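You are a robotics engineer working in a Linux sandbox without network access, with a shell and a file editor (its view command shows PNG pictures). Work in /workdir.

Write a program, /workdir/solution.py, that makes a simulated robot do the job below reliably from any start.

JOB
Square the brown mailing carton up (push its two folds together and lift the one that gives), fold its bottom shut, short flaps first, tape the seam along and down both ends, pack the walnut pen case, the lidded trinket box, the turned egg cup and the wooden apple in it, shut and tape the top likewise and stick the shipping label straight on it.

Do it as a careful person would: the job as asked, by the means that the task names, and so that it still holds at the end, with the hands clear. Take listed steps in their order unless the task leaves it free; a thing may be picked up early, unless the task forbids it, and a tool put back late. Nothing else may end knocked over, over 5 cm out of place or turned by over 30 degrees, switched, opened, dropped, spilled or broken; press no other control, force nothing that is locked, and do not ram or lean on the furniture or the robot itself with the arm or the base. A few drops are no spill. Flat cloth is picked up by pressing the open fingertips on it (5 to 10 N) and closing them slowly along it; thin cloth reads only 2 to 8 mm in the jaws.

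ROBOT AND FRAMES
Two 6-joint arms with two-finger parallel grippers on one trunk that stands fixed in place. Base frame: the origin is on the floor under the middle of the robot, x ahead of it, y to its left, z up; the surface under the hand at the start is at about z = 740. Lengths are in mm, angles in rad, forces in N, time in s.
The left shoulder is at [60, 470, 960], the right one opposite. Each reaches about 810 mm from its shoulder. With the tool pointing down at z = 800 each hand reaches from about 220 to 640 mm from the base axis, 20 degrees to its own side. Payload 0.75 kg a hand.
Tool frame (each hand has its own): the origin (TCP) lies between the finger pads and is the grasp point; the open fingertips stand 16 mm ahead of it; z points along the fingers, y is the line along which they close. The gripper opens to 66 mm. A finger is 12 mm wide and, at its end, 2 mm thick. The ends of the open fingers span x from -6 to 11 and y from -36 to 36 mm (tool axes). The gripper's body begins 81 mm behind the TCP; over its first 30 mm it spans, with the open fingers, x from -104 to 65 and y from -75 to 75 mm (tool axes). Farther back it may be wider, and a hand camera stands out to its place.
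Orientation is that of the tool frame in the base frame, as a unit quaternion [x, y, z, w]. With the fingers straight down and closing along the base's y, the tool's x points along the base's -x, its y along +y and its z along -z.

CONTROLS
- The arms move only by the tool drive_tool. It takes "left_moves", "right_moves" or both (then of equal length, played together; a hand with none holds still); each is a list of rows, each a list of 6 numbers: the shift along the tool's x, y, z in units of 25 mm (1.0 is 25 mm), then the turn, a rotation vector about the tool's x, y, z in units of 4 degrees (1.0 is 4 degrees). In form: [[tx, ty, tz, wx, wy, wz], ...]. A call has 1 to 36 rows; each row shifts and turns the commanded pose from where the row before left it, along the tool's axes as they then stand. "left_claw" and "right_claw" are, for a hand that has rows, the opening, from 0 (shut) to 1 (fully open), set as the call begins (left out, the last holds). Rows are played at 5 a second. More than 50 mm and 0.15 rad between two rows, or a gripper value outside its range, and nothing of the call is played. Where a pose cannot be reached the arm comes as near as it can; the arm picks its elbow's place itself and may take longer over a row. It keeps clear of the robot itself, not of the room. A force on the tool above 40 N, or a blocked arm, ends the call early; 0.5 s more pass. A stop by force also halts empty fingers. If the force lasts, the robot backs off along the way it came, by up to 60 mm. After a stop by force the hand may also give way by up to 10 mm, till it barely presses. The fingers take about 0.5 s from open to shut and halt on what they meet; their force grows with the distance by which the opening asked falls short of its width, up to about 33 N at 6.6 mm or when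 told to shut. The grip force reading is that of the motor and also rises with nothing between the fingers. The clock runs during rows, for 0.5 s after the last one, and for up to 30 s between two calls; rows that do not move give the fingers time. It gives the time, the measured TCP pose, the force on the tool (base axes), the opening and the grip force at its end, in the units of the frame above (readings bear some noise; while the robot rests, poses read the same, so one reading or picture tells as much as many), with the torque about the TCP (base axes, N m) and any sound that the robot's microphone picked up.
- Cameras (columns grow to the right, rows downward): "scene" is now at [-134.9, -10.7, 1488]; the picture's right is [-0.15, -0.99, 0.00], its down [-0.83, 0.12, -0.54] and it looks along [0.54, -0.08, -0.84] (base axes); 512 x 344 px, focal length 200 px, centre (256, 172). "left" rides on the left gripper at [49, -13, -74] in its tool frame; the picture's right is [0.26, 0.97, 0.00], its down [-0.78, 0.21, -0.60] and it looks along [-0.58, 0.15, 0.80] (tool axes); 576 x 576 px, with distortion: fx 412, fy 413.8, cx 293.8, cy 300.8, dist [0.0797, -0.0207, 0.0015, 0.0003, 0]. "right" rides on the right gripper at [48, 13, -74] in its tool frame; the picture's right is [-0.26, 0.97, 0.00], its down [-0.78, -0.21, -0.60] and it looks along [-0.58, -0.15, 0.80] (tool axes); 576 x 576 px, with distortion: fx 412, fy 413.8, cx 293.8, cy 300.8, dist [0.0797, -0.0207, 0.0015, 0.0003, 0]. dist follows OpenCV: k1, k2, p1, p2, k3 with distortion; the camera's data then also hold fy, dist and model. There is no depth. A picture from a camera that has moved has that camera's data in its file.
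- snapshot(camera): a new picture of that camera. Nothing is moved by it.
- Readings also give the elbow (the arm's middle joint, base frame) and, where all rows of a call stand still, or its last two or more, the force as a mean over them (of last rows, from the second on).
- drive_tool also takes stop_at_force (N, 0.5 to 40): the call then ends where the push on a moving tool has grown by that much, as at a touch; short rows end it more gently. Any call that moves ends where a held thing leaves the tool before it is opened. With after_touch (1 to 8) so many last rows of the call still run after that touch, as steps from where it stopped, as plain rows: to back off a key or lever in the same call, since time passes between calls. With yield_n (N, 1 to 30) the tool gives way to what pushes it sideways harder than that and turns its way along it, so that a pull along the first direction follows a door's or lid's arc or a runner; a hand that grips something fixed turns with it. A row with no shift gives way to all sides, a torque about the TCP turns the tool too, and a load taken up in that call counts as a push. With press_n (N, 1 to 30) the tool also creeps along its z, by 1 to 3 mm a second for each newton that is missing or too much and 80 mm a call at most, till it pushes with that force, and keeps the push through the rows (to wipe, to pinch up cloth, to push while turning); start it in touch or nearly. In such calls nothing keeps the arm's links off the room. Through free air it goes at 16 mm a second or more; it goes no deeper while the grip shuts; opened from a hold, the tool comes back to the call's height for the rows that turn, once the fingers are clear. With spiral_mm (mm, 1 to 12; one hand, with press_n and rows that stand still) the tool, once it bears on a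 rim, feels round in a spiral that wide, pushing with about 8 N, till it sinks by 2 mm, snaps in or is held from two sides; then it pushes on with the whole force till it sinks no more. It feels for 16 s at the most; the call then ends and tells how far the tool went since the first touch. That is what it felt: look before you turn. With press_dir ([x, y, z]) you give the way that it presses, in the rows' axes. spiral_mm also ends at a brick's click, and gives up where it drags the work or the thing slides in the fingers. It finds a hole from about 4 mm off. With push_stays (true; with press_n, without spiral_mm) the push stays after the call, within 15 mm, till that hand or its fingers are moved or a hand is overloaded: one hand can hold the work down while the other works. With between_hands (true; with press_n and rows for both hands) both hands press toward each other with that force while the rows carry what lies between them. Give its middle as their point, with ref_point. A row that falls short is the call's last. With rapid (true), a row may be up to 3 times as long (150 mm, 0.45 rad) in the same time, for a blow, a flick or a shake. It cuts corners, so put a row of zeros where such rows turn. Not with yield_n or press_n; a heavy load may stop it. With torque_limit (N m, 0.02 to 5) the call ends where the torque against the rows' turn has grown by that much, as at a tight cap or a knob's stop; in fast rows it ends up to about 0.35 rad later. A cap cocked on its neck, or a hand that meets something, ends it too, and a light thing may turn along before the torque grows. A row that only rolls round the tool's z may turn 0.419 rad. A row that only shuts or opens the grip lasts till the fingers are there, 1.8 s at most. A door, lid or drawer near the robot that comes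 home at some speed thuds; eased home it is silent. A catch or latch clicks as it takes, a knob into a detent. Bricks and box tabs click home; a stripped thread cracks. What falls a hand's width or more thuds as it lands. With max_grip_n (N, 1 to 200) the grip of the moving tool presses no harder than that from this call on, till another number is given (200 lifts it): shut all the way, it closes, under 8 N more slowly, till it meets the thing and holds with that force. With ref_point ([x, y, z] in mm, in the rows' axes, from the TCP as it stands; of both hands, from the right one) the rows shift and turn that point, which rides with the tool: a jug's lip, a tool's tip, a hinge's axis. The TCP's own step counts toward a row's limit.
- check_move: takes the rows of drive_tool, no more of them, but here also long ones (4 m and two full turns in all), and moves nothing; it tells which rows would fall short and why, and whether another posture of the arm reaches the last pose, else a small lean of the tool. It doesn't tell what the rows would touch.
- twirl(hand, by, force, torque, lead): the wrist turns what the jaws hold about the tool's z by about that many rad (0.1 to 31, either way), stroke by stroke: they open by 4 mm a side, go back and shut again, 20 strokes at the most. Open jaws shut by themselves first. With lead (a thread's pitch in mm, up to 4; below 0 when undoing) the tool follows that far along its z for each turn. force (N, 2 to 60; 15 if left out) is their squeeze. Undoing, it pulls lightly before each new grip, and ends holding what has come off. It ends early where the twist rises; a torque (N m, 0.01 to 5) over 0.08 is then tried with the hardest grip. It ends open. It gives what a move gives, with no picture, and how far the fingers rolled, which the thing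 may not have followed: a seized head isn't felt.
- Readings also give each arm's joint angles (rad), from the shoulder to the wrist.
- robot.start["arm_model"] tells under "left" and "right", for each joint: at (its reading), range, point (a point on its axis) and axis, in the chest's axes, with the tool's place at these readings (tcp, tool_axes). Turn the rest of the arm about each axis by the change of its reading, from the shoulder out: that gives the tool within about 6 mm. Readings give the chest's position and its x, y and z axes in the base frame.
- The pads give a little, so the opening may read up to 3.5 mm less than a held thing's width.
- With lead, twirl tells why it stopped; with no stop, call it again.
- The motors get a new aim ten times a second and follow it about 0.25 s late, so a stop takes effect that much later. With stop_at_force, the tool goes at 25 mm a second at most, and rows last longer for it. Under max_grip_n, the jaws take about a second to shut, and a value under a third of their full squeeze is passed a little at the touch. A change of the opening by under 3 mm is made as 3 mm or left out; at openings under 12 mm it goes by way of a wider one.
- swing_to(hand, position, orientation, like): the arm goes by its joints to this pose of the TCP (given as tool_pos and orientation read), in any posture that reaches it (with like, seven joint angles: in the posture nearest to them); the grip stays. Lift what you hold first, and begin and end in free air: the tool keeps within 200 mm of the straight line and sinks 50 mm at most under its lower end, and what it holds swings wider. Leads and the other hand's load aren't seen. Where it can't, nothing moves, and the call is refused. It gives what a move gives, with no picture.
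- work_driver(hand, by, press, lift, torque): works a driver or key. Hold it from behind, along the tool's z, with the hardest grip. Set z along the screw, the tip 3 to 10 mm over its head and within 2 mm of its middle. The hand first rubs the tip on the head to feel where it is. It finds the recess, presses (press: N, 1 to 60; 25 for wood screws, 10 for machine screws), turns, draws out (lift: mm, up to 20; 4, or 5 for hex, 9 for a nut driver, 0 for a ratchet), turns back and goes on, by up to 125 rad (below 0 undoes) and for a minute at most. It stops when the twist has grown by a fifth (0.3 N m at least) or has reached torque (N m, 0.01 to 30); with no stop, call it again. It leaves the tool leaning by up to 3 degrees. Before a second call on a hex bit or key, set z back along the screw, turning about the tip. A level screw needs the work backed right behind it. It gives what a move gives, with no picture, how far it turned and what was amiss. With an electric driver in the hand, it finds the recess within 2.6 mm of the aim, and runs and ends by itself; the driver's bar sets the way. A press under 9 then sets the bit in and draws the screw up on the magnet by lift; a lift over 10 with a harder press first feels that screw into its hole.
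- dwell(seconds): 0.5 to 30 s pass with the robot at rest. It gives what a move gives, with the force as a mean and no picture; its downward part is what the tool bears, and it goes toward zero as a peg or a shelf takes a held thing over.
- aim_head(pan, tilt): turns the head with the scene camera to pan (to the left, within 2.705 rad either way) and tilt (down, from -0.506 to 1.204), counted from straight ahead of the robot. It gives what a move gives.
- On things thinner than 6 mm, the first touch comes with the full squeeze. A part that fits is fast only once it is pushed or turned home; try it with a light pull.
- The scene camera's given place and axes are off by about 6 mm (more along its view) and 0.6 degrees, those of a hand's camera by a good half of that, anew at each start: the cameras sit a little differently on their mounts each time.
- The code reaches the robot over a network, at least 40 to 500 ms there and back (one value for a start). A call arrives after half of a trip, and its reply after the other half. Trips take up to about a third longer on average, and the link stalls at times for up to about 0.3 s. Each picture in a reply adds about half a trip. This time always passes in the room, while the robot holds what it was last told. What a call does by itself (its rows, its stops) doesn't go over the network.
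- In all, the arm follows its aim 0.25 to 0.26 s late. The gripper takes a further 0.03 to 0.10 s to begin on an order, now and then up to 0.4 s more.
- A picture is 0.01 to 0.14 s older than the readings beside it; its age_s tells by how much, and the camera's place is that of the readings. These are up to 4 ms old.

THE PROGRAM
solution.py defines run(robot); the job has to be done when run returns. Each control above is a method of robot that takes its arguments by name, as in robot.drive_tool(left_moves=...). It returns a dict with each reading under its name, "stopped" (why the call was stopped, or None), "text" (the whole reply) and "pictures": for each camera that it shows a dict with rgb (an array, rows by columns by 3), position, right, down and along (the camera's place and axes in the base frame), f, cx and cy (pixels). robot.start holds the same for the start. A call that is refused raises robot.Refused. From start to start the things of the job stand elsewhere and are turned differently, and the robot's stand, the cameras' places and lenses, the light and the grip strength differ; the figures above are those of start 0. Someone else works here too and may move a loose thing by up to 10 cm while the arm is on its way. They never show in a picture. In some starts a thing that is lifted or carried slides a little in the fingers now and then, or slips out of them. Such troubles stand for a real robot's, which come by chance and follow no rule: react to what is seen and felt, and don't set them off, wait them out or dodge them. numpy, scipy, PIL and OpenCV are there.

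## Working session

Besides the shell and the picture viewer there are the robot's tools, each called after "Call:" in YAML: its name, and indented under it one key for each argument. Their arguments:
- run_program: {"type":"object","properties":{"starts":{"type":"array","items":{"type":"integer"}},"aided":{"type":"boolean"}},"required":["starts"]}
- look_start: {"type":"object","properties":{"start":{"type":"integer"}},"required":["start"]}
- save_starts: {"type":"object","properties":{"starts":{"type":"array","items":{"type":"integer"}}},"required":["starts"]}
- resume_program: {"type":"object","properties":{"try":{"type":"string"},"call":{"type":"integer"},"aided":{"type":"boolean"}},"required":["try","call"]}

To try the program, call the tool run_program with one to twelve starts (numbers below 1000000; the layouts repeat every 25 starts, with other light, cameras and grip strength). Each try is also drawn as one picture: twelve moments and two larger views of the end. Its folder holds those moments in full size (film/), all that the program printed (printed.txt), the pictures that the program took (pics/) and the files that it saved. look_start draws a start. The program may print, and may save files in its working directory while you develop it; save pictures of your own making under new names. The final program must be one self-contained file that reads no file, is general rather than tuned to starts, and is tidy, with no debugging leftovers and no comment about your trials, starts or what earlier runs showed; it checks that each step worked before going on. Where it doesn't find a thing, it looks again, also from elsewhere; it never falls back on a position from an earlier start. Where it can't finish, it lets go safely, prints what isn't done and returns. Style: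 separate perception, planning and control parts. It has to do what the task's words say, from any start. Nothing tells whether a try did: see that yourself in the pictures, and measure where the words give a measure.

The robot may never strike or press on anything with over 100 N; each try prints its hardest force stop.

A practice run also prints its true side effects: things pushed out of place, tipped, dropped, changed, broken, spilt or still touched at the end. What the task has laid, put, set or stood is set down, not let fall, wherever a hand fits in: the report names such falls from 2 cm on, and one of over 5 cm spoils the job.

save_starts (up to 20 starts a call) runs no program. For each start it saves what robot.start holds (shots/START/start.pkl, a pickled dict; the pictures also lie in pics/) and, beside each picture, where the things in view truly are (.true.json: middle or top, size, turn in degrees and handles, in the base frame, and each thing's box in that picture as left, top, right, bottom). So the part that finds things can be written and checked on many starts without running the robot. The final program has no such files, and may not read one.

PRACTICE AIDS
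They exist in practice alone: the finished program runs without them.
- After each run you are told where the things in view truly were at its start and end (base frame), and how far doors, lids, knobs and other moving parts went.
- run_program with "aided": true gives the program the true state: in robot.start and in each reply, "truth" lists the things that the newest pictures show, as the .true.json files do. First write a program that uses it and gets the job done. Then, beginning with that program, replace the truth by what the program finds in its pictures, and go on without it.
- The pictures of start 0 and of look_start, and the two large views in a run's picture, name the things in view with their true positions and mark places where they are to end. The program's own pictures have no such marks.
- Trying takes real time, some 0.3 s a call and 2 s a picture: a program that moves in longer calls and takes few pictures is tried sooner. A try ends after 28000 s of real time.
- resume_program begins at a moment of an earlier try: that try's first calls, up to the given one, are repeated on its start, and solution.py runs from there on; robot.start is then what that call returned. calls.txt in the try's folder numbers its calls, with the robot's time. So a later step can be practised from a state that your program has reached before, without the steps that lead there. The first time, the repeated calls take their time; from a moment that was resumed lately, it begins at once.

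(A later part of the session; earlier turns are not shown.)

```bash
cd /workdir && cat src/62_handling.py && sed -n '/def taped_share/,/^def /p' src/34_finding.py && grep -n "def roller_pose" -A14 src/44_poses.py && grep -n "    def taping" -A45 src/46_planner.py
```

```text
# ======================================================================================
# The job: handling the loose things
# ======================================================================================


def grip_on(cell, hand, name, pose):
    """Shuts a hand on a thing that stands at pose, and checks by the fingers' gap that it has it."""
    cell.body.claw(0, hand)
    if not -7 < hand.gap - THINGS[name].width < 4:
        raise Failed(f"the fingers missed the {name}")
    hand.held = (name, hand.aim.inverse() @ pose)
    del cell.things[name]


def let_go(cell, hand, gap, pose):
    """Opens a hand, which leaves the thing that it held at pose."""
    name = hand.held[0]
    if hand.gap < THINGS[name].width - 12:
        raise Failed(f"the {name} has slipped out")
    cell.body.claw(gap, hand)
    hand.held = hand.load = None
    cell.things[name] = pose


def item_ways(cell, name, goals, tilts, rise=20, without=()):
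    carton = cell.carton
    if carton.flaps[0, 0] < -45 * DEG:    # spread flaps give way
        carton = carton.folded(1.2 * SPREAD)
    return cell.planner([name, *without]).moving(THINGS[name], cell.things[name], goals,
                                                 cell.carton_blocks(carton), tilts, rise)


def move_item(cell, name, goals, tilts, rise=20):
    """Sets an item at the best of goals(), which gives (cost, pose) pairs, and returns its pose
    there. None if no hand can do that."""
    body, ready = cell.body, cell.approach(name, lambda: item_ways(cell, name, goals(), tilts, rise))
    if not ready:
        return None
    hand, (take, put) = ready
    body.move({hand: take[1].backed(45)})
    body.settle(hand)
    body.move({hand: take[1]}, 50)
    body.settle(hand)
    grip_on(cell, hand, name, take.detail)
    body.move({hand: take[2]}, 80)
    put_down(cell, put)
    return put.detail


def put_down(cell, way):
    body, hand = cell.body, cell.begin(way)
    body.move({hand: way[1]}, 80)
    body.settle(hand)
    body.move({hand: way[2].shifted(0.5 * Z)}, 30)
    let_go(cell, hand, way.gap, way.detail)
    body.move({hand: way[3]}, 80)


def rake(cell, name):
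    """Swings an item that is too far to be gripped nearer."""
    body = cell.body
    ready = cell.approach(name, lambda: cell.planner([name]).raking(THINGS[name], cell.things[name], cell.carton_blocks()))
    if not ready:
        return
    hand, (way,) = ready
    body.move({hand: way[1]}, 50)
    body.settle(hand)
    body.trace({hand: way[2:-1]}, 14, (6, 8))
    cell.things[name] = way.detail[-1]
    body.move({hand: way[-1]}, 60, pushes={hand: 0 * Z})


def take_gun(cell):
    """Lifts the tape gun with the right hand, and returns the pose in which it lay."""
    body, hand = cell.body, cell.right
    _, (way,) = cell.approach("tape gun", lambda: [cell.planner(["tape gun"]).taking_gun(cell.things["tape gun"])])
    pose = cell.things["tape gun"]
    body.move({hand: way[1].backed(35)})
    body.settle(hand)
    body.move({hand: way[1]}, 40)
    body.settle(hand)
    grip_on(cell, hand, "tape gun", way.detail)
    hand.load = (5.0, hand.held[1]([25, 0, 29]))
    body.move({hand: way[2:]}, 60)
    return pose


def lay_gun(cell, pose):
    body, hand = cell.body, cell.right
    for look in (True, False):
        way = cell.planner().taking_gun(pose, hand.held[1].inverse())
        cell.go(hand, hand.arm.joints(way[-1], way.start))
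        body.settle(hand)
        if not (look and cell.has_slid(hand, 8)):
            break
    body.move({hand: way[-2:1:-1]}, 60)
    hand.load = (2.0, hand.load[1])
    body.move({hand: way[1]}, 40)
    hand.load = None
    body.press({hand: 0 * Z}, 2)
    let_go(cell, hand, way.gap, way.detail)
    body.move({hand: way[0]})


def release(cell, hand):
    """Frees a hand from whatever it was doing: it sets down what it holds, opens and draws back."""
    body = cell.body
    hand.point = np.zeros(3)
    if hand in cell.parked():
        return
    body.press({hand: 0 * Z}, 2)
    if hand.held and hand.gap < THINGS[hand.held[0]].width - 12:
        name, held = hand.held
        cell.things[name] = on_table(*(hand.pose @ held).p[:2], (hand.pose @ held).yaw)
        hand.held = hand.load = None
    if not hand.held:
        body.claw(max(hand.gap, 24) if hand.gap > 0.5 else 0, hand)
        away = (hand.aim.backed(back).shifted(up * Z) for back, up in ((60, 25), (60, 0), (0, 60), (25, 10)))
        pose = next((pose for pose in away if hand.arm.spare(hand.arm.joints(pose, hand.q)) > 0), hand.aim)
        body.move({hand: pose}, 60)
    elif hand.held[0] == "tape gun":
        lay_gun(cell, cell.gun_home)
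    else:
        name, held = hand.held
        spots = spots_for(cell, name, now=hand.aim @ held)
        way = cell.planner().putting(hand.arm, THINGS[name], held.inverse(), spots, cell.carton_blocks())
        if not way:
            raise Failed(f"there is no place to set the {name} down")
        put_down(cell, way)


def gun_room(cell):
    """The room that it takes to lift the gun where it lies."""
    way = cell.planner(["tape gun", *ITEMS]).taking_gun(cell.things["tape gun"])
    return swept_room([way], [part for pose in way[1:] for part in GUN.blocks_at(pose @ GUN_GRIP.inverse())])


def spots_for(cell, name, keep_free=None, count=400, now=None):
    """Free places for a thing that stands on the table, or else is at the pose now."""
    rooms = [Room(blocks_of(cell.things, [name]) + cell.carton_blocks() + cell.fixtures), keep_free,
             name in ITEMS and gun_room(cell)]
    return free_spots(name, now or cell.things[name], cell.table, list(filter(None, rooms)), count)


def good_spots(cell, name, keep_free):
    """The free places from which an item can be packed later on."""
    planner = cell.planner(ITEMS)
    return [(cost, spot) for cost, spot in spots_for(cell, name, keep_free, 30) if planner.packs_from(name, spot, 0)]


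def put_aside(cell, name, keep_free):
    """Moves a thing out of the room that is to be kept free. False if that can't be done now."""
    if name in ITEMS:
        return any(move_item(cell, name, lambda: spots(cell, name, keep_free), ALL_GRIPS) for spots in (good_spots, spots_for))
    for _, spot in spots_for(cell, name, keep_free):
        try:
            cell.planner([name]).taking_gun(spot)
        except Failed:
            continue
        take_gun(cell)
        lay_gun(cell, spot)
        return True
    return False


def clear(cell, keep_free, names):
    """Puts the named things aside, and with them the items that hem them in."""
    names = sorted(names, key=lambda name: -np.ptp(THINGS[name].skin[:, 0]))    # the big ones first
    hemming = [name for name in ITEMS if name in cell.things and name not in names
               and any(cell.things[name].apart(cell.things[other])[0] < 120 for other in names)]
    while names:
        moved = next((name for name in names + hemming if put_aside(cell, name, keep_free)), None)
        if moved is None:
            raise Failed(f"there is no way to put the {names[0]} aside")
        (names if moved in names else hemming).remove(moved)


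def fetch(cell, name, goals, tilts, rise=20):
    """As move_item, but if need be the item is first brought to a handier place, and other items
    are cleared out of its way."""
    thing, shoulder = THINGS[name], cell.right.arm.shoulder

    def handier():
        now = cell.things[name].p
        return [(cost, spot) for cost, spot in spots_for(cell, name) if np.linalg.norm(spot.p - now) > 30
                and np.linalg.norm(spot.p - shoulder) < max(np.linalg.norm(now - shoulder) - 25, 560)]

    for _ in range(6):
        cell.park()
        cell.track()
        cell.seek([each for each in ITEMS if each in cell.things])
        pose = move_item(cell, name, goals, tilts, rise)
        if pose:
            return pose
        if move_item(cell, name, handier, ALL_GRIPS):
            continue
        ways, passed = item_ways(cell, name, handier(), ALL_GRIPS, without=ITEMS), [cell.things[name]]
        if not ways and thing.symmetry:
            ways = cell.planner(ITEMS).raking(thing, cell.things[name], cell.carton_blocks())
            passed = ways and ways[0].detail
        if not ways:
            return None
        keep_free = swept_room(ways[:1], [part for each in passed for part in thing.blocks_at(each)])
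        others = [each for each in ITEMS if each in cell.things and each != name
                  and intrudes(keep_free, each, cell.things[each])]
        if others:
            clear(cell, keep_free, others)
        elif thing.symmetry:
            rake(cell, name)
    return None


def pack(cell, name):
    """Puts an item in its place in the carton."""
    if not fetch(cell, name, lambda: slot(cell.carton, name), UPRIGHT_GRIPS, 100):
        raise Failed(f"the {name} can't be brought to the carton")
    cell.packed[name] = cell.carton.pose.inverse() @ cell.things.pop(name)


def taped_share(view, carton, points):
    """The share of those points on the carton's seam that the view shows to be more orange than
    the card on both sides, or None if it shows too few of them."""
    pixels = view.project(carton.pose(np.array(points)[:, None] + np.outer([-9, 9, -46, 46], Y)))
    seen = np.all(view.holds(pixels) & (view.sample(view.hidden, pixels) == 0), axis=1)
    warmth = view.sample(view.warmth, pixels)[seen]
    if seen.mean() < 0.5:
        return None
    return np.mean(warmth[:, :2].min(axis=1) > warmth[:, 2:].mean(axis=1) + 0.03)
125:def roller_pose(carton, x, z, rise):
126-    """The gun's pose with its roller at (x, 0, z) of the carton, its handle rise above the carton's -x."""
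127-    R = carton.pose.R @ ry(rise * DEG) @ axes(-Y, X)
128-    return Pose(carton.pose([x, 0, z]) - R @ ROLLER, R)
129-
130-
131-def label_pinch(pose, side, sign):
132-    """The tips on the end of the label that hangs over its feeder, coming from that side of it."""
133-    R = ry(28 * DEG) @ rz(side * DEG) @ axes(X, sign * Y)
134-    return pose @ tip_at(np.array([-30 - abs(side) / 15, 0, FEEDER_TOP]), R)
135-
136-
137-def label_descent(pose, side, sign):
138-    """The tool's poses that bring the label's far end down first, then the rest, to pose."""
139-    length, R = 80 + abs(side) / 15, ry(25 * DEG) @ rz(side * DEG) @ axes(X, sign * Y)
169:    def taping(self, carton, grip=GUN_GRIP):
170-        """The gun's way over the carton. Its detail is the handle's rise on the far wall and on the near
171-        one. The more squarely the handle points at a wall, the harder the fingers can press the roller on."""
172-        out, options = END + ROLLER_RADIUS, []
173-        for far, near in itertools.product((160, 148, 138), (20, 28, 36)):
174-            stages = [(out + 15, 6, 110), (out, 0, far), (out, 25, far), (out, 50, 120), (85, 64, 90), (85, 64, 70), (85, 64, 50),
175-                      (-90, 64, 50), (-out, 45, near), (-out, -4, near), (-out, -4, 62), (-out - 50, 10, 62)]
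176-            if roller_pose(carton, *stages[1])(ROLL)[2] > TABLE + ROLL_RADIUS:
177-                options.append((0.3 * near + 0.5 * (160 - far), [roller_pose(carton, *stage) @ grip for stage in stages], (far, near)))
178-        return self.way("tape the seam", [self.right], options, GUN.width, carried=GUN.blocks_at(grip.inverse()))
179-
180-    def labelling(self, pose, carton):
181-        """The ways that take the label and bring it down, and that of the hand that presses it.
182-        Their detail is the label's pose on the carton."""
183-        plans = []
184-        for (arm, other), sign, side in itertools.product(((self.left, self.right), (self.right, self.left)),
185-                                                          SIGNS, sorted(range(-75, 76, 15), key=abs)):
186-            pinch = label_pinch(pose, side, sign)
187-            takes = [(0.2 * (70 - back), [pinch.backed(back), pinch, pinch.shifted(pose.R @ [-8, 0, 20]),
188-                                          pinch.shifted(100 * Z).backed(back - 20)], None) for back in (70, 40)]
189-            take = best_way(arm, takes, 30, Room(self.blocks + carton.blocks()), enough=15)
190-            for heading, flap in itertools.product((0, np.pi), SIGNS) if take else ():
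191-                goal = carton.pose @ Pose([0, 33 * flap, LID], rz(heading))
192-                descent = label_descent(goal, side, sign)
193-                lay = best_way(arm, [(0, [descent[0].shifted(25 * Z)] + descent + [descent[-1].backed(90)], goal)],
194-                               8, Room(self.blocks))
195-                presses = [(0, [goal @ tip_at(np.array([x, 0, z]), ry(15 * DEG) @ axes(-Z, turned * X))
196-                                for x, z in ((38, 30), (38, 0), (-40, 0))], goal) for turned in SIGNS]
197-                press = best_way(other, presses, 30, Room(self.blocks))
198-                if lay and press and ball_gap(lay.balls[-2], press.balls[1]) > 5:
199-                    ways = take, lay, press
200-                    merit = sum(min(way.room, 15) - way.cost - 4 * (way.start[4] < 0) for way in ways)
201-                    plans.append((merit - 0.15 * abs(side) + flap, ways))
202-        if not plans:
203-            raise Failed("there is no room or reach to move the label")
204-        return max(plans, key=lambda plan: plan[0])[1]
205-
206-    # ---- the items
207-
208-    def takes(self, thing, pose, room, tilts):
209-        """(the tool's pose on the item, way) for the ways to take it, cheapest first. A way's detail
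210-        is the item's pose."""
211-        for (cost, grip), arm in itertools.product(grips(thing, tilts), (self.right, self.left)):
212-            options = ((cost, [(each @ grip).backed(105), each @ grip, (each @ grip).shifted(45 * Z)], each)
213-                       for each in alike(pose, thing.symmetry) if arm.may_reach(pose.p))
214-            take = best_way(arm, options, min(thing.width + 18, FULL_GAP), room, enough=12)
```

```bash
cd /workdir && cat src/64_carton.py && cat tools/tp.py && python3 tools/tp.py 071_0 071_8 | cut -c1-220 | head -60
```

```text
# ======================================================================================
# The job: working on the carton
# ======================================================================================


def slide(cell, goal):
    """Turns the flat carton as goal is turned, or else shifts it there, with two fingertips on it."""
    body = cell.body
    track_lean(cell)
    start = cell.carton.place
    by = wrap(goal.yaw - start.yaw)
    goal = swung(start, by) if abs(by) > 5 * DEG else Pose(goal.p, start.R)
    way = cell.planner().sliding(start, goal, cell.carton.lean)
    hand = cell.begin(way)
    body.move({hand: way[1]}, 40)
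    body.bear_down(hand, 10)
    body.trace({hand: way[2]}, 14, (14, 9), extra=2, press=hand.push)
    body.press({hand: -2 * Z})
    body.move({hand: way[2].backed(60)}, 60, pushes={hand: 0 * Z})
    cell.carton = lying_carton(goal, FLAT_LEAN)


def track_lean(cell):
    """Tracks the lying carton, however far it is opened, and returns its lean in degrees."""
    cell.park()
    shapes = [lying_carton(cell.carton.place, lean * DEG) for lean in (2, 15, 30, 45, 60, 75, 90, 105)]
    return cell.track(slack=30, shapes=shapes).lean / DEG


def open_out(cell):
    """Pushes the carton's folds together and lifts the right one till the short walls stand at 78
    degrees. Returns with both hands on it."""
    body, left, right = cell.body, cell.left, cell.right
    for look in (True, False):
        place, first = cell.carton.place, min(cell.carton.lean / DEG, 77)
        stop, lift = cell.planner().squaring(cell.carton.place, cell.carton.lean / DEG)
        cell.begin(stop)
        cell.begin(lift)
        if look:
            cell.track(left, right)
    along = place.R[:, 0]

    def raise_fold(leans, push, speed):
        leans = [lean for lean in leans if lean > first - 1]
        if leans:
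            diagonal = unit(place.R @ (LONG * X + SHORT * ry(-leans[-1] * DEG)[:, 0]))
            body.move({left: [stop_pose(place, lean) for lean in leans], right: [fold_pose(place, lean) for lean in leans]},
                      speed, rows=4, pushes={left: max(push - 3, 0.8 * push) * along - 8 * Z, right: -push * diagonal})

    def gives():
        for leans, push in (([2], 6), ([2], 13), ([7], 13)):
            raise_fold(leans, push, 20)
        before = right.pose.p
        for lean, push in ((7, 24), (10, 24), (14, 22), (18, 18), (22, 14), (26, 11), (30, 8)):
            raise_fold([lean], push, 15)
        if first > 8 or 8 < (before - right.pose.p) @ along < 45:
            return True
        raise_fold([22, 14, 7, 2], 6, 30)
        return False

    body.move({left: stop_pose(place, first, 8, 15), right: lift[1].shifted(14 * Z)})
    body.settle(left, right)
    body.move({left: stop_pose(place, first, 8), right: lift[1].shifted(2 * Z)}, 40)
    body.move({left: stop[1], right: lift[1].shifted(-5 * along)}, 20)
    body.settle(right, within=0.6)
    body.press({left: -8 * Z}, 4)
    if not (gives() or gives()):
        body.press({left: 0 * Z, right: 0 * Z}, 5)
        body.move({left: [stop_pose(place, first, 18, 4), stop[0]], right: [lift[1].shifted(8 * along), lift[0]]}, 40)
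        raise Failed("neither fold gives")
    raise_fold([35, 40, 45, 50], 5, 40)
    raise_fold([57, 64, 71, 78], 3, 40)


def overfold(cell, last):
    """Goes on from open_out: rolls the right fingers on top of the fold, folds the carton on to
    the lean last (degrees) and lets it spring back."""
    body, left, right, place = cell.body, cell.left, cell.right, cell.carton.place

    def inward(lean, force):
        return {right: -force * place.R @ ry(-lean * DEG)[:, 0]}

    def arc(start, end, count):
        return [overfold_pose(place, lean) for lean in np.linspace(start, end, count)]

    body.move({right: [fold_pose(place, 76, tilt) for tilt in (-30, -10, 10, 30)]}, 100, pushes=inward(55, 3))
    body.move({right: [fold_pose(place, lean, 30) for lean in (81, 86, 92)]}, 30, pushes=inward(60, 6))
    body.move({right: [fold_pose(place, 92, 30 + 18 * share, share) for share in (0.25, 0.5, 0.75, 1)]}, 60, pushes=inward(82, 9))
    body.press({left: 0 * Z})
    body.move({left: [left.aim.shifted(10 * Z - 8 * place.R[:, 0]), left.aim.backed(170)]})
    body.move({right: arc(94, 112, 6)}, 30)
    body.move({right: arc(116, last, 7)}, 40, pushes={right: 0 * Z})
    body.wait(8)
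    body.move({right: arc(last, 100, 6) + [overfold_pose(place, lean).shifted(up * Z)
                                           for lean, up in ((90, 4), (80, 16), (78, 70))]}, 40)
    cell.carton = lying_carton(place @ Pose([-20, 0, 0]), SQUARE)


def stand_up(cell):
    """Stands the lying carton at the place of work, its near end up."""
    body, hand = cell.body, cell.right
    cell.park()
    way = cell.planner().standing_up(cell.track())
    cell.begin(way)
    body.move({hand: way[1:4]}, 80)
    body.settle(hand)
    body.claw(0, hand)
    if not 0.5 < hand.gap < 9:
        raise Failed("the fingers missed the carton's wall")
    body.move({hand: way[4]}, 60)
    body.move({hand: way[5:-3]})
    body.move({hand: way[-3].shifted(2 * Z)}, 40)
    body.settle(hand)
    body.claw(44, hand)
    cell.carton = way.detail
    body.move({hand: way[-2:]}, 80)
    cell.park()
    cell.track()


def tip_over(cell):
    """Lays the standing carton on its side, its open end toward the robot."""
    body = cell.body
    cell.park()
    ways = {cell.begin(way): way for way in cell.planner().tipping(cell.track())}

    def squeeze(index):
        return {hand: -7 * way.detail[index] for hand, way in ways.items()}

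    body.move({hand: way[1].shifted(5 * way.detail[0]) for hand, way in ways.items()}, 60)
    body.settle(*ways)
    body.move({hand: way[1] for hand, way in ways.items()}, 20, rows=8, pushes=squeeze(0))
    body.move({hand: way[2] for hand, way in ways.items()}, 50)
    body.move({hand: way[3:-2] for hand, way in ways.items()}, 70, pushes=squeeze(-1))
    body.move({hand: way[-2] for hand, way in ways.items()}, 30)
    body.move({hand: way[-2].shifted(3 * way.detail[-1]) for hand, way in ways.items()}, 20, rows=6,
              pushes=dict.fromkeys(ways, 0 * Z))
    cell.carton = cell.carton.placed(TIPPED).over().resting()
    body.move({hand: way[-1] for hand, way in ways.items()}, 60)
    cell.park()
    cell.track()


def spread_flaps(cell):
    """Bends both long flaps out, so that the gripper fits into the carton."""
    body = cell.body
    cell.park()
    ways = {cell.begin(way): way for way in cell.planner().spreading(cell.track(flaps=[0, 2]))}
    body.move({hand: way[1] for hand, way in ways.items()}, 60)
    body.settle(*ways)
    body.trace({hand: way[2:] for hand, way in ways.items()}, most=(6, 10))
    body.move({hand: [way[8], way[6], way[5], way[5].shifted(50 * Z)] for hand, way in ways.items()}, 60,
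              pushes=dict.fromkeys(ways, 0 * Z))
    cell.carton = cell.carton.folded(SPREAD)
    cell.park()
    if cell.track(flaps=[0, 2]).flaps[0, ::2].max() > -45 * DEG:
        raise Failed("the flaps don't stay spread")


def raise_flaps(cell):
    """Brings the spread flaps upright again."""
    body = cell.body
    cell.park()
    ways = {cell.begin(way): way for way in cell.planner().raising(cell.track(flaps=[0, 2]))}
    body.move({hand: way[1] for hand, way in ways.items()}, 60)
    body.settle(*ways)
    body.claw(0, *ways)
    if not all(0.5 < hand.gap < 9 for hand in ways):
        raise Failed("the fingers missed a flap")
    body.trace({hand: way[2:] for hand, way in ways.items()}, most=(6, 8))
    body.move({hand: way[-3] for hand, way in ways.items()}, 60, pushes=dict.fromkeys(ways, 0 * Z))
    body.claw(30, *ways)
    body.move({hand: hand.aim.backed(60) for hand in ways})
    cell.carton = cell.carton.folded(np.array([-9, 0, -9, 0]))
    cell.park()
    if cell.track(flaps=[0, 2]).flaps[0, ::2].min() < -28 * DEG:
        raise Failed("the flaps don't stay up")


def fold_flaps(cell):
    """Folds the short flaps in, and the long ones so far over them that they keep them down."""
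    body, left, right = cell.body, cell.left, cell.right
    cell.park()
    carton = cell.track(flaps=[0, 2])
    shut, spread = cell.planner().folding_short(carton)
    cell.begin(spread)
    cell.begin(shut)
    body.settle(left, right)
    body.trace({left: shut.poses, right: spread.poses}, astray=12)
    body.trace({right: [tip_at(carton.pose([0, -22, z]), spread[-1].R) for z in (47, 34)]}, 5)
    body.move({left: [left.aim.backed(25), left.aim.backed(100)]}, pushes={left: 0 * Z})
    cell.carton.flaps[0, 1::2] = 98 * DEG

    pinch = cell.planner().pinching_long(cell.track())
    cell.begin(pinch)
    body.move({left: pinch[1]}, 60)
    body.settle(left)
    body.claw(0, left)
    if not 0.5 < left.gap < 9:
        raise Failed("the fingers missed the long flap")
    body.trace({left: pinch[2:-2]}, most=(6, 8))
    body.move({right: right.aim.shifted(110 * Z)}, pushes={right: 0 * Z})
    cell.carton.flaps[0, 1:] = np.array([88, 62, 88]) * DEG

    push = cell.planner().pushing_long(cell.track(), -55, 24)
    cell.begin(push)
    body.trace({right: push[1:], left: [left.aim] * len(push[1:])}, 8, (12, 9))
    body.move({right: push[-2:3:-1] + [push[4].backed(60)]}, pushes={right: 0 * Z})
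    cell.carton.flaps[0, 0] = 40 * DEG
    pin_flap(cell)
    body.move({left: pinch[-2]}, 60, pushes={left: 0 * Z})
    body.claw(16, left)
    body.move({left: pinch[-1]}, 60)
    cell.carton.flaps[0, 2] = 25 * DEG


def pin_flap(cell):
    """Presses the right hand's long flap down near its far end, which keeps the carton from sliding."""
    body, hand = cell.body, cell.right
    way = cell.planner().pushing_long(cell.track(), 68, 44)
    cell.begin(way)
    body.trace({hand: way[1:]}, 10, (6, 8))
    body.press({hand: -13 * Z})
    if (hand.pose.p - way[-1].p)[2] > 7:
        raise Failed("the long flap doesn't go down")
    cell.carton.flaps[0, 0] = SQUARE


def hold_shut(cell):
    """Presses both long flaps down with the left hand, and leaves it there. A carton that has strayed
    is drawn back to its place with both hands meanwhile."""
    body, left, right = cell.body, cell.left, cell.right
    if not right.push.any():
        cell.park()
        cell.carton = cell.carton.folded(np.array([40, 88, 40, 88]))
        pin_flap(cell)
    carton = cell.track()
    way = cell.planner().holding_shut(carton)
    cell.begin(way)
    body.trace({left: way[1:]}, 9, (6, 12))
    body.press({left: -12 * Z})
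    if (left.pose.p - way[-1].p)[2] > 7:
        raise Failed("the flaps don't go down")
    cell.carton = Carton(carton.pose, SQUARE, carton.flaps).folded(90)
    home = cell.carton.placed(work_place(carton)).resting()
    if np.any(np.array(home.pose.apart(carton.pose)) > [25, 8 * DEG]):
        shift = home.pose @ carton.pose.inverse()
        body.trace({hand: shift @ hand.aim for hand in (left, right)}, 10, (9, 0), extra=2, press=-10 * Z)
        body.press({hand: -12 * Z for hand in (left, right)})
        cell.carton = home
    outward = cell.carton.pose.R[:, 0]
    body.move({right: [right.aim.shifted(22 * Z + 4 * outward), right.aim.shifted(70 * Z + 50 * outward)]}, 60,
              pushes={right: 0 * Z})
    cell.park(right)
    cell.track(slack=24)
"""tp.py run_start.. : one line per taping run: sounds by stage"""
import sys,re,glob
for r in sys.argv[1:]:
    L=open('/workdir/runs/%s/log.txt'%r.replace('_','_start')).read().split('\n'); out=None; snd=''; last=None
    for l in L:
        n=l.split(' ')[0]
        if 'WAY tape the seam' in l and out is None: out=''; cost=l.split('cost ')[-1].split()[0]; n0=n
        if out is None: continue
        if 'heard' in l: snd=l.split('heard: ')[1].replace('rip','r').replace('snap','S').replace(', ','')
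        m=re.search(r' (roll|shift):\d+<(\w+):',l)
        if m:
            if m[2]!=last: out+=' %s@%s '%(m[2].split('_')[-2][:4] if '_' in m[2] else m[2],n); last=m[2]
            out+=(snd if len(snd)==1 else '(%s)'%snd) if snd else '.'; snd=''
        if 'lay_gun' in l or 'PRINT Tr' in l:
            print(r,'c'+cost,out,l.split(':')[-1][:40] if 'PRINT' in l else ''); out=None; last=None
071_0 c6  far@402 ...r...rr.. far@413 r.r.. alon@423 ...rrrrrr near@432 ...rrr....S 
071_0 c6  far@539 ...r...rr.. far@550 r..r.. alon@561 ...rrrrrr near@570 ...rrr....S  the left arm can't pass [ 413.   37. 10
071_0 c6  far@665 ...r...rr.. far@676 ...r.. alon@687 ...rrrrrr near@696 ...rrr....S  the left arm can't pass [ 412.   36. 10
071_0 c6  far@793 ...r...r.r. far@804 r.r.. alon@815 ...rrrrr. near@824 ...rrr....S  the left arm can't pass [ 412.   36. 10
071_8 c6  far@379 .....r.r... far@390 .r..r................. alon@416 ...rrrrrr near@425 ...r......S 
071_8 c6  far@532 ......rr... far@543 ...r.. alon@556 r..rrrrr. near@565 ...r......S 
071_8 c6  far@668 ......r.rr. far@679 ..r.................................................... alon@742 .....(Sr)  the tape has torn.
071_8 c6  far@827 .....r.r... far@838 ...(Sr).. alon@849 r..rrrrrr near@858 ...r......S 
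```

```bash
cd /workdir && cat tools/mock.py && cat ex/dev.py
```

```text
"""kinematic stand-in with perfect perception: mock.py [-v] layouts..  checks planning, rows and unplanned collisions"""
import sys,pickle,glob,time,traceback,os
exec(compile(''.join(open(f).read() for f in sorted(glob.glob('/workdir/src/*.py'))),'/workdir/solution.py','exec'))
np.set_printoptions(precision=1, suppress=True, linewidth=220)
V='-v' in sys.argv; L=pickle.load(open('/workdir/tmp/lay2.pkl','rb')); LAST=os.environ.get('LAST'); JIT=int(os.environ.get('JIT',0))
class Mock:
    class Refused(Exception): pass
    def __init__(s,lay):
        s.q=dict(lay['q']); s.gap={h:66. for h in HANDS}; s.A={h:Arm(h) for h in HANDS}; s.t=s.n=s.pics=0; s.start=s.rep(); s.cpu=time.process_time(); s.most=0
    def rep(s):
        r=dict(stopped=None,text='',time=s.t,heard='rip')
        for h in HANDS:
            P=s.A[h].tool(s.q[h]); r[h+'_tool_pos']=P.p; r[h+'_orientation']=Rotation.from_matrix(P.R).as_quat(); r[h+'_joint angles']=np.insert(s.q[h],2,0); r[h+'_finger_gap']=s.gap[h]; r[h+'_force']=-s.cell.body.hands[h].push if hasattr(s,'cell') else [0,0,0]
        return r
    def drive_tool(s,**a):
        n=set(); s.n+=1
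        for h in HANDS:
            if h+'_moves' not in a: continue
            assert 1<=len(a[h+'_moves'])<=36; n.add(len(a[h+'_moves'])); hand=s.cell.body.hands[h]; s.q[h]=hand.goal.copy()
            if hand.point.any() and abs(hand.push[2]-2)<1e-6: s.q[h]+=hand.arm.torques(hand.q,hand.push*[1,1,0],hand.aim(hand.point))/JOINT_STIFFNESS
            if h+'_claw' in a:
                s.gap[h]=a[h+'_claw']*66
                if s.gap[h]==0:
                    f=sys._getframe(1); names=[]
                    while f: names.append(f.f_code.co_name); name=f.f_locals.get('name') if f.f_code.co_name=='grip_on' else locals().get('name'); f=f.f_back
                    if 'claw' in names: s.gap[h]=THINGS[name].width-1 if 'grip_on' in names else 0 if 'stick_label' in names else 3
            for r in a[h+'_moves']: assert np.linalg.norm(r[:3])<=2 and np.linalg.norm(r[3:])*4*DEG<=.15
        assert len(n)==1; s.t+=.2*n.pop()+.5
        f=sys._getframe(1); names=[]
        while f: names.append(f.f_code.co_name); f=f.f_back
        return dict(s.rep(),heard='snap') if 'down_near_wall' in names and '<genexpr>' in names else s.rep()
    def swing_to(s,hand,position,orientation,like): s.q[hand]=np.delete(like,2); s.t+=3; s.n+=1; return s.rep()
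    def aim_head(s,**k): return s.rep()
    def dwell(s,**k): return s.rep()
def where():
    f,out=sys._getframe(2),[]
    while f and len(out)<2:
        if f.f_code.co_name not in('follow','move','press','travel','go','alone','trace','<lambda>','<dictcomp>'): out.append('%s:%d'%(f.f_code.co_name,f.f_lineno))
        f=f.f_back
    return '<'.join(out)
_follow=Body.follow; SEEN=set()
def follow(b,paths,claws=None,*a,**k):
    cell=b.robot.cell; n=max(map(len,paths.values())); w=where()
    for i in range(0,n,2):
        B={h:arm_balls(h.arm,paths[h][min(i,len(paths[h])-1)] if h in paths else h.q,hand_balls((claws or {}).get(h,h.gap) or h.gap,h.carried)) for h in b.hands.values()}
        hits=[('arms',ball_gap(*B.values())+4)]
        for h in paths:
            hits+=[(h.name+' '+nm,Room(THINGS[nm].blocks_at(p)).clearance(B[h])+3) for nm,p in cell.things.items() if not(nm=='label' and 'stick' in w or nm=='pen case' and 'rake' in w)]+[(h.name+' fixture',Room(cell.fixtures).clearance(B[h])+3),(h.name+' limit',100*(h.arm.spare(paths[h][min(i,len(paths[h])-1)])+.01))]
        for nm,c in hits:
            if c<0 and (nm,w) not in SEEN: SEEN.add((nm,w)); print('   HIT',nm,round(c),w)
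    if b.right in paths and b.right.held and b.right.held[0]=='tape gun' and 'begin' in w+'begin'*('lay_gun' in w and sys._getframe(1).f_code.co_name=='travel'):
        gz=max(abs(b.right.arm.tool(q).R[2,2]) for q in paths[b.right])
        if V or gz>.66: print('   gz %.2f'%gz,len(paths[b.right]),w)
    return _follow(b,paths,claws,*a,**k)
Body.follow=follow
def calibrate_(c):
    body=c.body; lay=body.robot.lay; flat=lay['F']
    body.follow({hand: joint_path(hand.arm, [hand.q, PARKED[name]]) for name, hand in body.hands.items()})
    if JIT:
        for h in body.hands.values(): h.arm.errors=np.clip(RNG.normal(size=12),-1.8,1.8)*ERROR_SPREAD
    c.carton,c.table=lying_carton(flat,FLAT_LEAN),lay['table']
def sight(c,name,view,anywhere=False):
    c.things.setdefault(name,c.body.robot.lay['T'][name]); return True
def track(c,*h,**k):
    c.body.robot.pics+=1+len(h)+len(c.parked()); return c.carton
Cell.calibrate,Cell.sight,Cell.track=calibrate_,sight,track
def view(e,h=None): e.body.robot.pics+=1; return 1
Cell.has_slid=lambda *a:False; Eyes.view=view; taped_share=lambda *a:1
if os.path.exists('/workdir/tools/mock_more.py'): exec(open('/workdir/tools/mock_more.py').read())
_mv=Planner.moving
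def mv(p,*a,**k):
    t=time.process_time(); r=_mv(p,*a,**k)
    if V: print('   moving',r and [(w.arm.name, round(w.room), w.detail.p[:2].round().tolist(), round(np.arccos(-w[1].R[2, 2]) / DEG)) for w in r], '%.1fs' % (time.process_time()-t))
    return r
Planner.moving=mv
_rk=Planner.raking
def rk(p,*a):
    r=_rk(p,*a)
    if 'approach' in where(): print('   rake',r and (round(r[0].room),round(np.arccos(-r[0][1].R[2,2])/DEG),round((r[0].detail[-1].yaw-r[0].detail[0].yaw)/DEG)))
    return r
Planner.raking=rk
_pw=plan_workplace
def plan_workplace(*a):
    t=time.process_time(); r=_pw(*a); print('   workplace',[(*p.p[:2].round().astype(int).tolist(),round(p.yaw/DEG)) for p in r[0]] or 'as is 0',r[2],'%.0fs'%(time.process_time()-t)); return r
for s in [int(a) for a in sys.argv[1:] if a[0]!='-'] or range(25):
    RNG=np.random.default_rng(s+100*JIT); lay=dict(L[s]); J=lambda v:on_table(*(np.array(v)+(JIT>0)*RNG.normal(size=3)*[2,2,.01]))
    lay['F']=J(lay['flat']); lay['T']={n:J(v) for n,v in lay['things'].items()}; m=Mock(lay); m.lay=lay; job=Job(m); m.cell=job.cell; SEEN.clear(); t0=time.process_time(); print('LAYOUT',s,flush=True)
    for what,step in job.steps():
        t=time.process_time()
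        try: step()
        except Failed as e:
            print('  FAILED',what,':',e,'@',' > '.join('%s:%d'%(f.name,f.lineno) for f in traceback.extract_tb(sys.exc_info()[2])[1:]),flush=True); TILES.append(picture(job.cell)); cv2.putText(TILES[-1],'%d %s'%(s,what),(2,14),0,.5,(0,0,0),1); break
        if V: print('  ',what,'calls',m.n,'t%.0f cpu %.0f'%(m.t,time.process_time()-t),flush=True)
        if what==LAST: break
    else: print('  OK calls',m.n,'pics',m.pics,'t %.0f cpu %.0f'%(m.t,time.process_time()-t0),flush=True)
if TILES:
    sys.path.append('/workdir/tools'); from mont import mont; mont(TILES[:12],'/workdir/tmp/m.png',3,1)


# ---------------------------------------------------------------- development harness
import pickle, os, sys, json, time, glob, traceback
np.set_printoptions(precision=1, suppress=True, linewidth=220)
DEV = dict(src=None, call=0, stop=None, last=None, quiet=False)
class _P(pickle.Pickler):
    def persistent_id(s, o):
        if isinstance(o, Tap): return 'TAP'
        return o.__name__ if isinstance(o, type) and globals().get(o.__name__) is o else None
class _U(pickle.Unpickler):
    def persistent_load(s, n): return globals()[n]
def dump(o, path):
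    with open(path, 'wb') as f: _P(f).dump(o)
def undump(path): return _U(open(path, 'rb')).load()
def rundir(k):
    a, _, b = str(k).partition('_'); return glob.glob('/workdir/runs/%03d_start%s' % (int(a), b or '*'))[0]
def chain(k):
    """[(folder, first own call, last call used)] from the oldest on"""
    out, upto = [], 10 ** 9
    while k is not None:
        d = rundir(k); m = json.load(open(d + '/parent.json')); out.insert(0, (d, m['call'], upto)); k, upto = m['src'], min(upto, m['call'])
    return out
def records(k):
    R = {}
    for d, a, b in chain(k):
        with open(d + '/rec.pkl', 'rb') as f:
            while True:
                try: r = pickle.load(f)
                except Exception: break
                if r[0] <= b: R[r[0]] = r[1:]
    return R
def packed(rep):
    rep = dict(rep)
    if rep.get('pictures'): rep['pictures'] = {k: dict(p, rgb=cv2.imencode('.png', np.asarray(p['rgb']), [cv2.IMWRITE_PNG_COMPRESSION, 1])[1]) for k, p in rep['pictures'].items()}
    return rep
def unpacked(rep):
    rep = dict(rep)
    if rep.get('pictures'): rep['pictures'] = {k: dict(p, rgb=cv2.imdecode(p['rgb'], 1)) for k, p in rep['pictures'].items()}
    return rep
class Ended(BaseException): pass
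LOGF = None
def log(*a):
    global LOGF
    if DEV['quiet']: return
    LOGF = LOGF or open('log.txt', 'w')
    print(TAP.n, *a, file=LOGF, flush=True)
class Tap:
    def __init__(s, robot, rec):
        s.r, s.rec, s.n, s.T, s.t, s.W = robot, rec, 0, {}, 0, Pose(); s.Refused = robot.Refused
        s.start = unpacked(rec[0][2]) if rec else robot.start; s.f = open('rec.pkl', 'wb'); s.note(s.start); s.warned = 0
        if not rec: pickle.dump((0, 'start', {}, packed(s.start)), s.f)
    def note(s, rep):
        s.t = rep.get('time', s.t)
        for t in rep.get('truth') or []: s.T[t['name'].replace('brown mailing carton', 'c').strip()] = dict(t, n=s.n)
    def __getattr__(s, k):
        if k.startswith('__'): raise AttributeError(k)
        def f(**a):
            if s.n < DEV['call']:
                s.n += 1; name, args, rep = s.rec[s.n]
                same = name == k and set(args) == set(a) and all(np.shape(a[x]) == np.shape(args[x]) and (isinstance(a[x], str) or np.allclose(a[x], args[x], atol=.02)) for x in a)
                if not same:
                    print('REPLAY DIVERGES at', s.n, name, k); raise Ended
                if isinstance(rep, str): raise s.Refused(rep)
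                rep = unpacked(rep)
            else:
                if DEV['stop'] and s.n >= DEV['stop']: raise Ended
                try: rep = getattr(s.r, k)(**a)
                except s.Refused as e:
                    s.n += DEV.get('refused_counts', 1); log('REFUSED', k, e); pickle.dump((s.n, k, a, str(e)), s.f); raise
                s.n += 1; pickle.dump((s.n, k, a, packed(rep)), s.f); s.f.flush()
            s.note(rep)
            if rep.get('stopped'): log('STOP', rep['stopped'])
            elif k != 'snapshot':
                for l in rep.get('text', '').split('\n'):
                    if l and 'joints allow' not in l and not l.startswith(('time', 'left_', 'right_', 'chest', 'head pan')): log('TEXT', l[:160])
            else: log('snap', a['camera'], angles())
            return rep
        return f
def angles():
    return ' '.join('%s=%.0f' % (''.join(w[0] for w in k.split()[1:]), t['now']) for k, t in sorted(TAP.T.items()) if 'now' in t and k[:2] == 'c ' and t['n'] == TAP.n)
def where():
    f, out = sys._getframe(2), []
    while f and len(out) < 2:
        if f.f_code.co_name not in ('follow', 'move', 'press', 'w', 'travel', 'go', 'alone', '<listcomp>', '<dictcomp>', '<genexpr>', '<lambda>'): out.append('%s:%d' % (f.f_code.co_name, f.f_lineno))
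        f = f.f_back
    return '<'.join(out)
def wrap_(cls, name, after):
    old = getattr(cls, name) if cls else globals()[name]
    def w(*a, **k):
        t = time.process_time()
        try: r = old(*a, **k)
        except Failed as e:
            after(e, time.process_time() - t, *a, **k); raise
        after(r, time.process_time() - t, *a, **k); return r
    setattr(cls, name, w) if cls else globals().__setitem__(name, w)
def _follow(r, t, b, paths, *a, **k):
    log('t%.0f' % TAP.t, where(), *['| %s %s lag %s F %s push %s gap %.1f' % (h.name[0], h.pose(h.point), h.lag, np.round(h.force).astype(int), h.push, h.gap) for h in paths])
TRUE = {'tape gun': 'red tape gun', 'label': 'shipping label', 'trinket box': 'lidded trinket box', 'apple': 'wooden apple', 'pen case': 'walnut pen case', 'egg cup': 'turned egg cup'}
def _sight(r, t, c, name, view, *a, **k):
    T = TAP.T.get(TRUE[name]); P = c.things.get(name); e = ''
    if T and P and r is True:
        Q = TAP.W @ Pose(T['centre'], rz((T['yaw'] + 90 * (name == 'label')) * DEG)); s = THINGS[name].symmetry
        e = 'err %s %.1f age %d' % ((P.p - Q.p)[:2], wrap(P.yaw - Q.yaw, s) / DEG if s else 0, TAP.n - T['n'])
    log('SIGHT', name, view.hand, r, P and P.p[:2], P and round(P.yaw / DEG), e, '%.1fs' % t)
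def carton_error(c):
    mine = np.array([b.pose.p for b in c.blocks()[::3]]); e = []
    for k in ('c', 'c right wall', 'c back wall', 'c left wall'):
        T = TAP.T.get(k)
        if T and T['n'] >= TAP.n - 3:
            d = mine - TAP.W(T['centre']); e.append(d[np.linalg.norm(d, axis=1).argmin()])
    T = TAP.T.get('c')
    return 'err %s spread %.1f yaw %.1f' % (np.mean(e, 0), np.abs(e - np.mean(e, 0)).max(), wrap(c.pose.yaw - TAP.W.yaw - T['yaw'] * DEG, np.pi) / DEG) if e and T else ''
def _track(r, t, c, *h, **k):
    if isinstance(r, Failed): return log('TRACK FAILED', where())
    log('TRACK', where(), r.pose.p, 'yaw %.1f lean %.1f' % (r.pose.yaw / DEG, r.lean / DEG), np.round(r.flaps[0] / DEG), carton_error(r), '%.1fs' % t)
def _cal(r, t, c):
    if isinstance(r, Failed): return
    T = TAP.T.get('c')
    if T: TAP.W = c.carton.place @ on_table(*T['centre'][:2], T['yaw'] * DEG).inverse()
    log('CAL', c.carton.place.p, c.carton.pose.yaw / DEG, 'W', TAP.W([400, -150, 740]) - [400, -150, 740], TAP.W.yaw / DEG, c.eyes.head_error.p, c.table.tolist(), '%.1fs' % t)
    for h in c.body.hands.values(): log('CAL', h.name, h.arm.errors[:6] / DEG, h.arm.errors[6:9])
wrap_(Body, 'follow', _follow); wrap_(Cell, 'sight', _sight); wrap_(Cell, 'track', _track); wrap_(Cell, 'calibrate', _cal)
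wrap_(None, 'calibrate', lambda r, t, *a: log('CALMISS', np.round(r[1], 1).tolist()))
wrap_(None, 'plan_workplace', lambda r, t, *a: log('WORKPLACE', r if isinstance(r, Failed) else ([(p.p[:2], round(p.yaw / DEG)) for p in r[0]], r[2]), '%.1fs' % t))
wrap_(Planner, 'way', lambda r, t, p, what, *a, **k: where().count('ways:') or not what or log('WAY', what, r if isinstance(r, Failed) else 'room %.0f cost %.0f %s' % (r.room, r.cost, r.arm.name)))
wrap_(Planner, 'moving', lambda r, t, *a, **k: log('MOVING', r and [(w.arm.name, round(w.room), w.detail.p[:2], round(np.arccos(-w[1].R[2, 2]) / DEG)) for w in r], '%.1fs' % t))
wrap_(None, 'fit_held', lambda r, t, v, l, tool, held, *a: log('HELD', r and (r.p - held.p, turn_vector(r.R @ held.R.T) / DEG), '%.1fs' % t))
_print = print
def print(*a, **k):
    _print(*a, **k)
    if 'file' not in k and 'TAP' in globals():
        log('PRINT', *a)
        if sys.exc_info()[0]: log('  at', ' > '.join('%s:%d' % (f.name, f.lineno) for f in traceback.extract_tb(sys.exc_info()[2]) if f.name != 'w'))
def run(robot):
    global TAP, JOB
    rec = records(DEV['src']) if DEV['src'] else None
    json.dump(dict(src=DEV['src'], call=DEV['call']), open('parent.json', 'w'))
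    TAP = Tap(robot, rec); first = 0
    cks = sorted((int(f.split('_')[-1][:-4]), f) for d, a, b in (chain(DEV['src']) if rec else []) for f in glob.glob(d + '/ck_*.pkl') if a <= int(f.split('_')[-1][:-4]) <= min(b, DEV.get('frm', DEV['call'])))
    if cks:
        TAP.n = cks[-1][0]; what, JOB, TAP.T, TAP.W, TAP.t = undump(cks[-1][1]); first = [w for w, _ in JOB.steps()].index(what)
        new = Job(TAP)
        for get in (lambda j: j, lambda j: j.cell, lambda j: j.cell.body, lambda j: j.cell.left, lambda j: j.cell.right, lambda j: j.cell.eyes):
            for k, v in vars(get(new)).items(): vars(get(JOB)).setdefault(k, v)
    else: JOB = Job(TAP)
    steps = JOB.steps()
    try:
        for i in range(first, len(steps)):
            what, step = steps[i]
            if TAP.n >= DEV['call']: dump((what, JOB, TAP.T, TAP.W, TAP.t), 'ck_%02d_%04d.pkl' % (i, TAP.n))
            log('STEP', i, what, 't%.0f' % TAP.t)
            if not JOB.do(what, step):
                print('Not done from', what, 'call', TAP.n); return
            if what == DEV['last']: break
    except Ended: pass
    print('ended at call', TAP.n)
_recover = Job.recover
def recover(job, *a):
    DEV['tries'] = DEV.get('tries', 0) - 1
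    print('failed at call', TAP.n)
    if DEV['tries'] < 0: raise Ended
    return _recover(job, *a)
Job.recover = recover
```

```bash
cd /workdir && cat tools/mv.sh; tools/mv.sh 071_8 379 436 | cut -c1-170; sed -n 1,60p src/25_things.py
```

```text
#!/bin/sh
# mv.sh run_start from to: all log lines, compact
awk -v a=$2 -v b=$3 '$1>=a && $1<=b' /workdir/runs/$(echo $1 | sed 's/_/_start/')*/log.txt | grep -v '^[0-9]* snap \(left\|right\)' | sed -E 's/<[a-z_]+:[0-9]+//; s/ t[0-9]+ / /; s/array//g; s/ +/ /g; s/\[ /[/g; s/ \]/]/g; s/ push \[-?0. -?0. -?0.\]//g; s/(-?[0-9]+)\.[0-9]?/\1/g; s/ \|/|/g' | cut -c1-${W:-190}
379 roll:2638| r [439 -177 858] lag [4 1 7] F [-5 1 -2] push [0 0 -0] gap 21
380 roll:2638| r [441 -173 862] lag [0 0 0] F [-3 0 -2] push [1 1 1] gap 21
381 roll:2638| r [442 -171 862] lag [-1 0 -1] F [-1 -1 -3] push [1 1 1] gap 21
382 roll:2638| r [434 -165 862] lag [3 -2 -0] F [7 -5 -6] push [-3 6 1] gap 21
383 roll:2638| r [434 -165 862] lag [3 -2 -0] F [6 -5 -6] push [-2 6 1] gap 21
384 TEXT heard: rip
384 roll:2638| r [433 -166 864] lag [4 -2 2] F [6 -3 -8] push [-0 6 0] gap 21
385 roll:2638| r [433 -164 872] lag [4 -3 3] F [5 -2 -9] push [-0 7 1] gap 21
386 TEXT heard: rip
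386 roll:2638| r [434 -164 886] lag [2 -3 -0] F [6 -4 -8] push [0 7 2] gap 21
387 roll:2638| r [434 -163 897] lag [3 -4 -3] F [6 -3 -7] push [0 6 2] gap 21
388 roll:2638| r [433 -160 901] lag [4 -7 0] F [6 -1 -7] push [0 6 1] gap 22
389 roll:2638| r [431 -160 909] lag [5 -7 0] F [5 -2 -6] push [0 6 1] gap 22
390 shift:2630| r [430 -157 917] lag [3 -5 0] F [4 -2 -4] push [0 5 2] gap 22
391 TEXT heard: rip
391 shift:2630| r [427 -155 921] lag [6 -7 -1] F [4 -3 -6] push [0 5 2] gap 22
392 shift:2630| r [417 -141 929] lag [15 -21 -7] F [0 1 -6] push [0 6 2] gap 22
393 shift:2630| r [408 -135 923] lag [7 -7 2] F [4 2 -2] push [1 4 -4] gap 21
394 TEXT heard: rip
394 roll:2638| r [411 -139 921] lag [3 -1 4] F [0 0 -2] push [3 3 -8] gap 22
395 roll:2638| r [414 -141 921] lag [0 0 4] F [0 0 -3] push [4 3 -8] gap 22
396 shift:2630| r [416 -142 921] lag [-1 1 4] F [0 0 -4] push [4 3 -8] gap 22
397 shift:2630| r [414 -141 930] lag [19 -21 -6] F [-3 -1 -4] push [1 7 2] gap 21
398 shift:2630| r [408 -132 922] lag [6 -7 3] F [4 2 -2] push [3 5 -4] gap 21
399 roll:2638| r [412 -139 920] lag [2 -1 5] F [-1 0 -3] push [4 4 -8] gap 22
400 roll:2638| r [415 -140 920] lag [0 0 5] F [1 0 -3] push [5 4 -8] gap 22
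401 shift:2630| r [415 -141 920] lag [-0 1 5] F [0 0 -5] push [5 4 -8] gap 22
402 shift:2630| r [412 -137 934] lag [21 -25 -8] F [-4 -1 -4] push [1 8 2] gap 21
403 shift:2630| r [405 -131 922] lag [6 -5 3] F [4 0 -3] push [3 5 -4] gap 21
404 roll:2638| r [410 -139 921] lag [4 -1 4] F [0 1 -2] push [5 5 -8] gap 22
405 roll:2638| r [416 -140 921] lag [-1 -0 4] F [0 -1 -4] push [6 5 -8] gap 22
406 shift:2630| r [417 -141 921] lag [-1 0 4] F [1 1 -3] push [6 5 -8] gap 22
407 shift:2630| r [412 -134 939] lag [21 -28 -12] F [-3 0 -4] push [3 10 2] gap 21
408 shift:2630| r [406 -128 922] lag [5 -7 3] F [3 2 -4] push [5 7 -4] gap 21
409 roll:2638| r [413 -136 921] lag [1 -4 4] F [1 0 -2] push [6 5 -8] gap 22
410 roll:2638| r [415 -139 921] lag [-0 -1 4] F [0 0 -2] push [5 4 -8] gap 22
411 shift:2630| r [415 -139 921] lag [-0 -0 4] F [0 0 -3] push [5 4 -8] gap 22
412 along_seam:2667| l [319 -21 962] lag [-1 0 -0] F [1 -1 -2] gap 33
412 WAY hold the carton room 45 cost 0 left
413 begin:1977| l [376 12 953] lag [-1 1 -0] F [-5 5 -2] gap 39
414 along_seam:2670| l [375 13 927] lag [-0 0 -0] F [1 -1 1] gap 39
415 along_seam:2671| l [375 12 926] lag [-0 0 0] F [1 0 18] push [-0 -0 -18] gap 39
416 roll:2638| r [416 -139 922] lag [-0 -1 3] F [-1 -3 2] push [5 4 -8] gap 21
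417 roll:2638| r [415 -139 921] lag [-0 -0 4] F [-2 -2 2] push [4 4 -8] gap 21
418 roll:2638| r [411 -133 920] lag [-5 4 5] F [0 -4 2] push [4 3 -8] gap 21
419 TEXT heard: rip
419 roll:2638| r [386 -105 920] lag [-0 1 6] F [0 -4 2] push [3 4 -8] gap 21
420 TEXT heard: rip
420 roll:2638| r [365 -82 919] lag [-0 2 6] F [0 -4 2] push [3 4 -8] gap 21
421 TEXT heard: rip
421 roll:2638| r [346 -56 919] lag [-1 1 6] F [1 -3 1] push [3 5 -8] gap 21
422 TEXT heard: rip
422 roll:2638| r [327 -30 919] lag [-2 0 7] F [0 -4 2] push [3 5 -8] gap 21
423 TEXT heard: rip
423 roll:2638| r [307 -7 918] lag [-3 1 7] F [1 -4 2] push [2 5 -8] gap 21
424 TEXT heard: rip
424 roll:2638| r [297 4 918] lag [0 -2 8] F [1 -4 1] push [2 5 -6] gap 21
425 roll:2638| r [288 15 919] lag [2 -3 1] F [0 -5 -3] push [1 4 2] gap 21
426 roll:2638| r [286 20 914] lag [-1 -1 0] F [1 -6 -4] push [0 3 3] gap 21
427 roll:2638| r [286 21 905] lag [-2 -2 -1] F [1 -5 -3] push [0 2 3] gap 21
428 TEXT heard: rip
428 roll:2638| r [292 15 914] lag [-6 3 -16] F [-4 8 0] push [3 -4 3] gap 21
429 roll:2638| r [288 14 908] lag [-3 3 -20] F [-4 8 5] push [2 -5 -0] gap 22
430 roll:2638| r [282 17 886] lag [2 0 -9] F [-5 9 5] push [3 -4 -5] gap 23
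431 roll:2638| r [280 20 873] lag [4 -2 -5] F [-6 9 5] push [4 -3 -8] gap 25
432 roll:2638| r [279 19 864] lag [5 -1 -6] F [-8 7 7] push [6 -2 -9] gap 26
433 roll:2638| r [268 30 872] lag [16 -12 -14] F [-9 12 7] push [6 0 -11] gap 26
434 roll:2638| r [271 35 881] lag [13 -17 -23] F [-10 14 12] push [10 3 -12] gap 25
435 TEXT heard: snap
435 roll:2638| r [307 13 856] lag [-21 4 1] F [-2 6 0] push [11 4 -12] gap 24
436 down_near_wall:2694| r [253 52 864] lag [0 4 7] F [0 -4 -4] gap 23
# ======================================================================================
# Models of the things
# ======================================================================================

LONG, SHORT, HEIGHT, FLAP, CARD = 210.0, 140.0, 101.0, 71.0, 3.4
SQUARE = np.pi / 2


class Block:
    """A box-shaped solid: its middle's pose, its size and the radius of its upright edges."""

    def __init__(self, pose, size, rounding=0.0):
        self.pose, self.size, self.rounding = pose, np.array(size, float), rounding

    @property
    def corners(self):
        return box_corners(self.pose, self.size)

    @property
    def skin(self):
        """Points all round its sides."""
        half = self.size / 2
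        angles = np.linspace(0, 2 * np.pi, 13)[:-1]
        core = np.array([[x, y] for x in np.linspace(-1, 1, 7) for y in np.linspace(-1, 1, 7)
                         if max(abs(x), abs(y)) == 1]) * (half[:2] - self.rounding)
        ring = self.rounding * np.column_stack([np.cos(angles), np.sin(angles)])
        rim = np.unique(np.round((core[:, None] + ring).reshape(-1, 2)), axis=0)
        return self.pose([[x, y, z] for x, y in rim for z in (-half[2], 0, half[2])])

    def placed(self, pose):
        return Block(pose @ self.pose, self.size, self.rounding)


def block(low, high, rounding=0.0):
    low, high = np.array(low, float), np.array(high, float)
    return Block(Pose((low + high) / 2), high - low, rounding)


class Carton:
    """The carton. Its frame lies in the tube's middle, x along the long walls and z toward the
    end that is worked on. Walls 0 to 3 face -y, +x, +y and -x. lean is the short walls' angle
    to x; flaps holds the inward angles of the four flaps at the +z end, then at the other."""

    def __init__(self, pose, lean=SQUARE, flaps=None):
        self.pose, self.lean = pose, lean
        self.flaps = np.zeros((2, 4)) if flaps is None else np.array(flaps, float)

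    def placed(self, pose):
        return Carton(pose, self.lean, self.flaps)

    def wall(self, k):
        """The middle of a wall's inner face: x along the wall, y into the carton."""
        middle = (X * LONG / 2 if k % 2 else -rz(self.lean)[:, 0] * SHORT / 2) * (1 if k < 2 else -1)
        return self.pose @ Pose(middle, rz((self.lean if k % 2 else 0) + np.pi * (k // 2)))

    def hinge(self, k, end=0):
        """The middle of a flap's crease: x along it, y into the carton, z out of the tube."""
        return (self.wall(k) @ Pose(R=ry(np.pi * end))
                @ Pose([0, -CARD / 2, HEIGHT / 2 - 3.6 * (k % 2)]))
```

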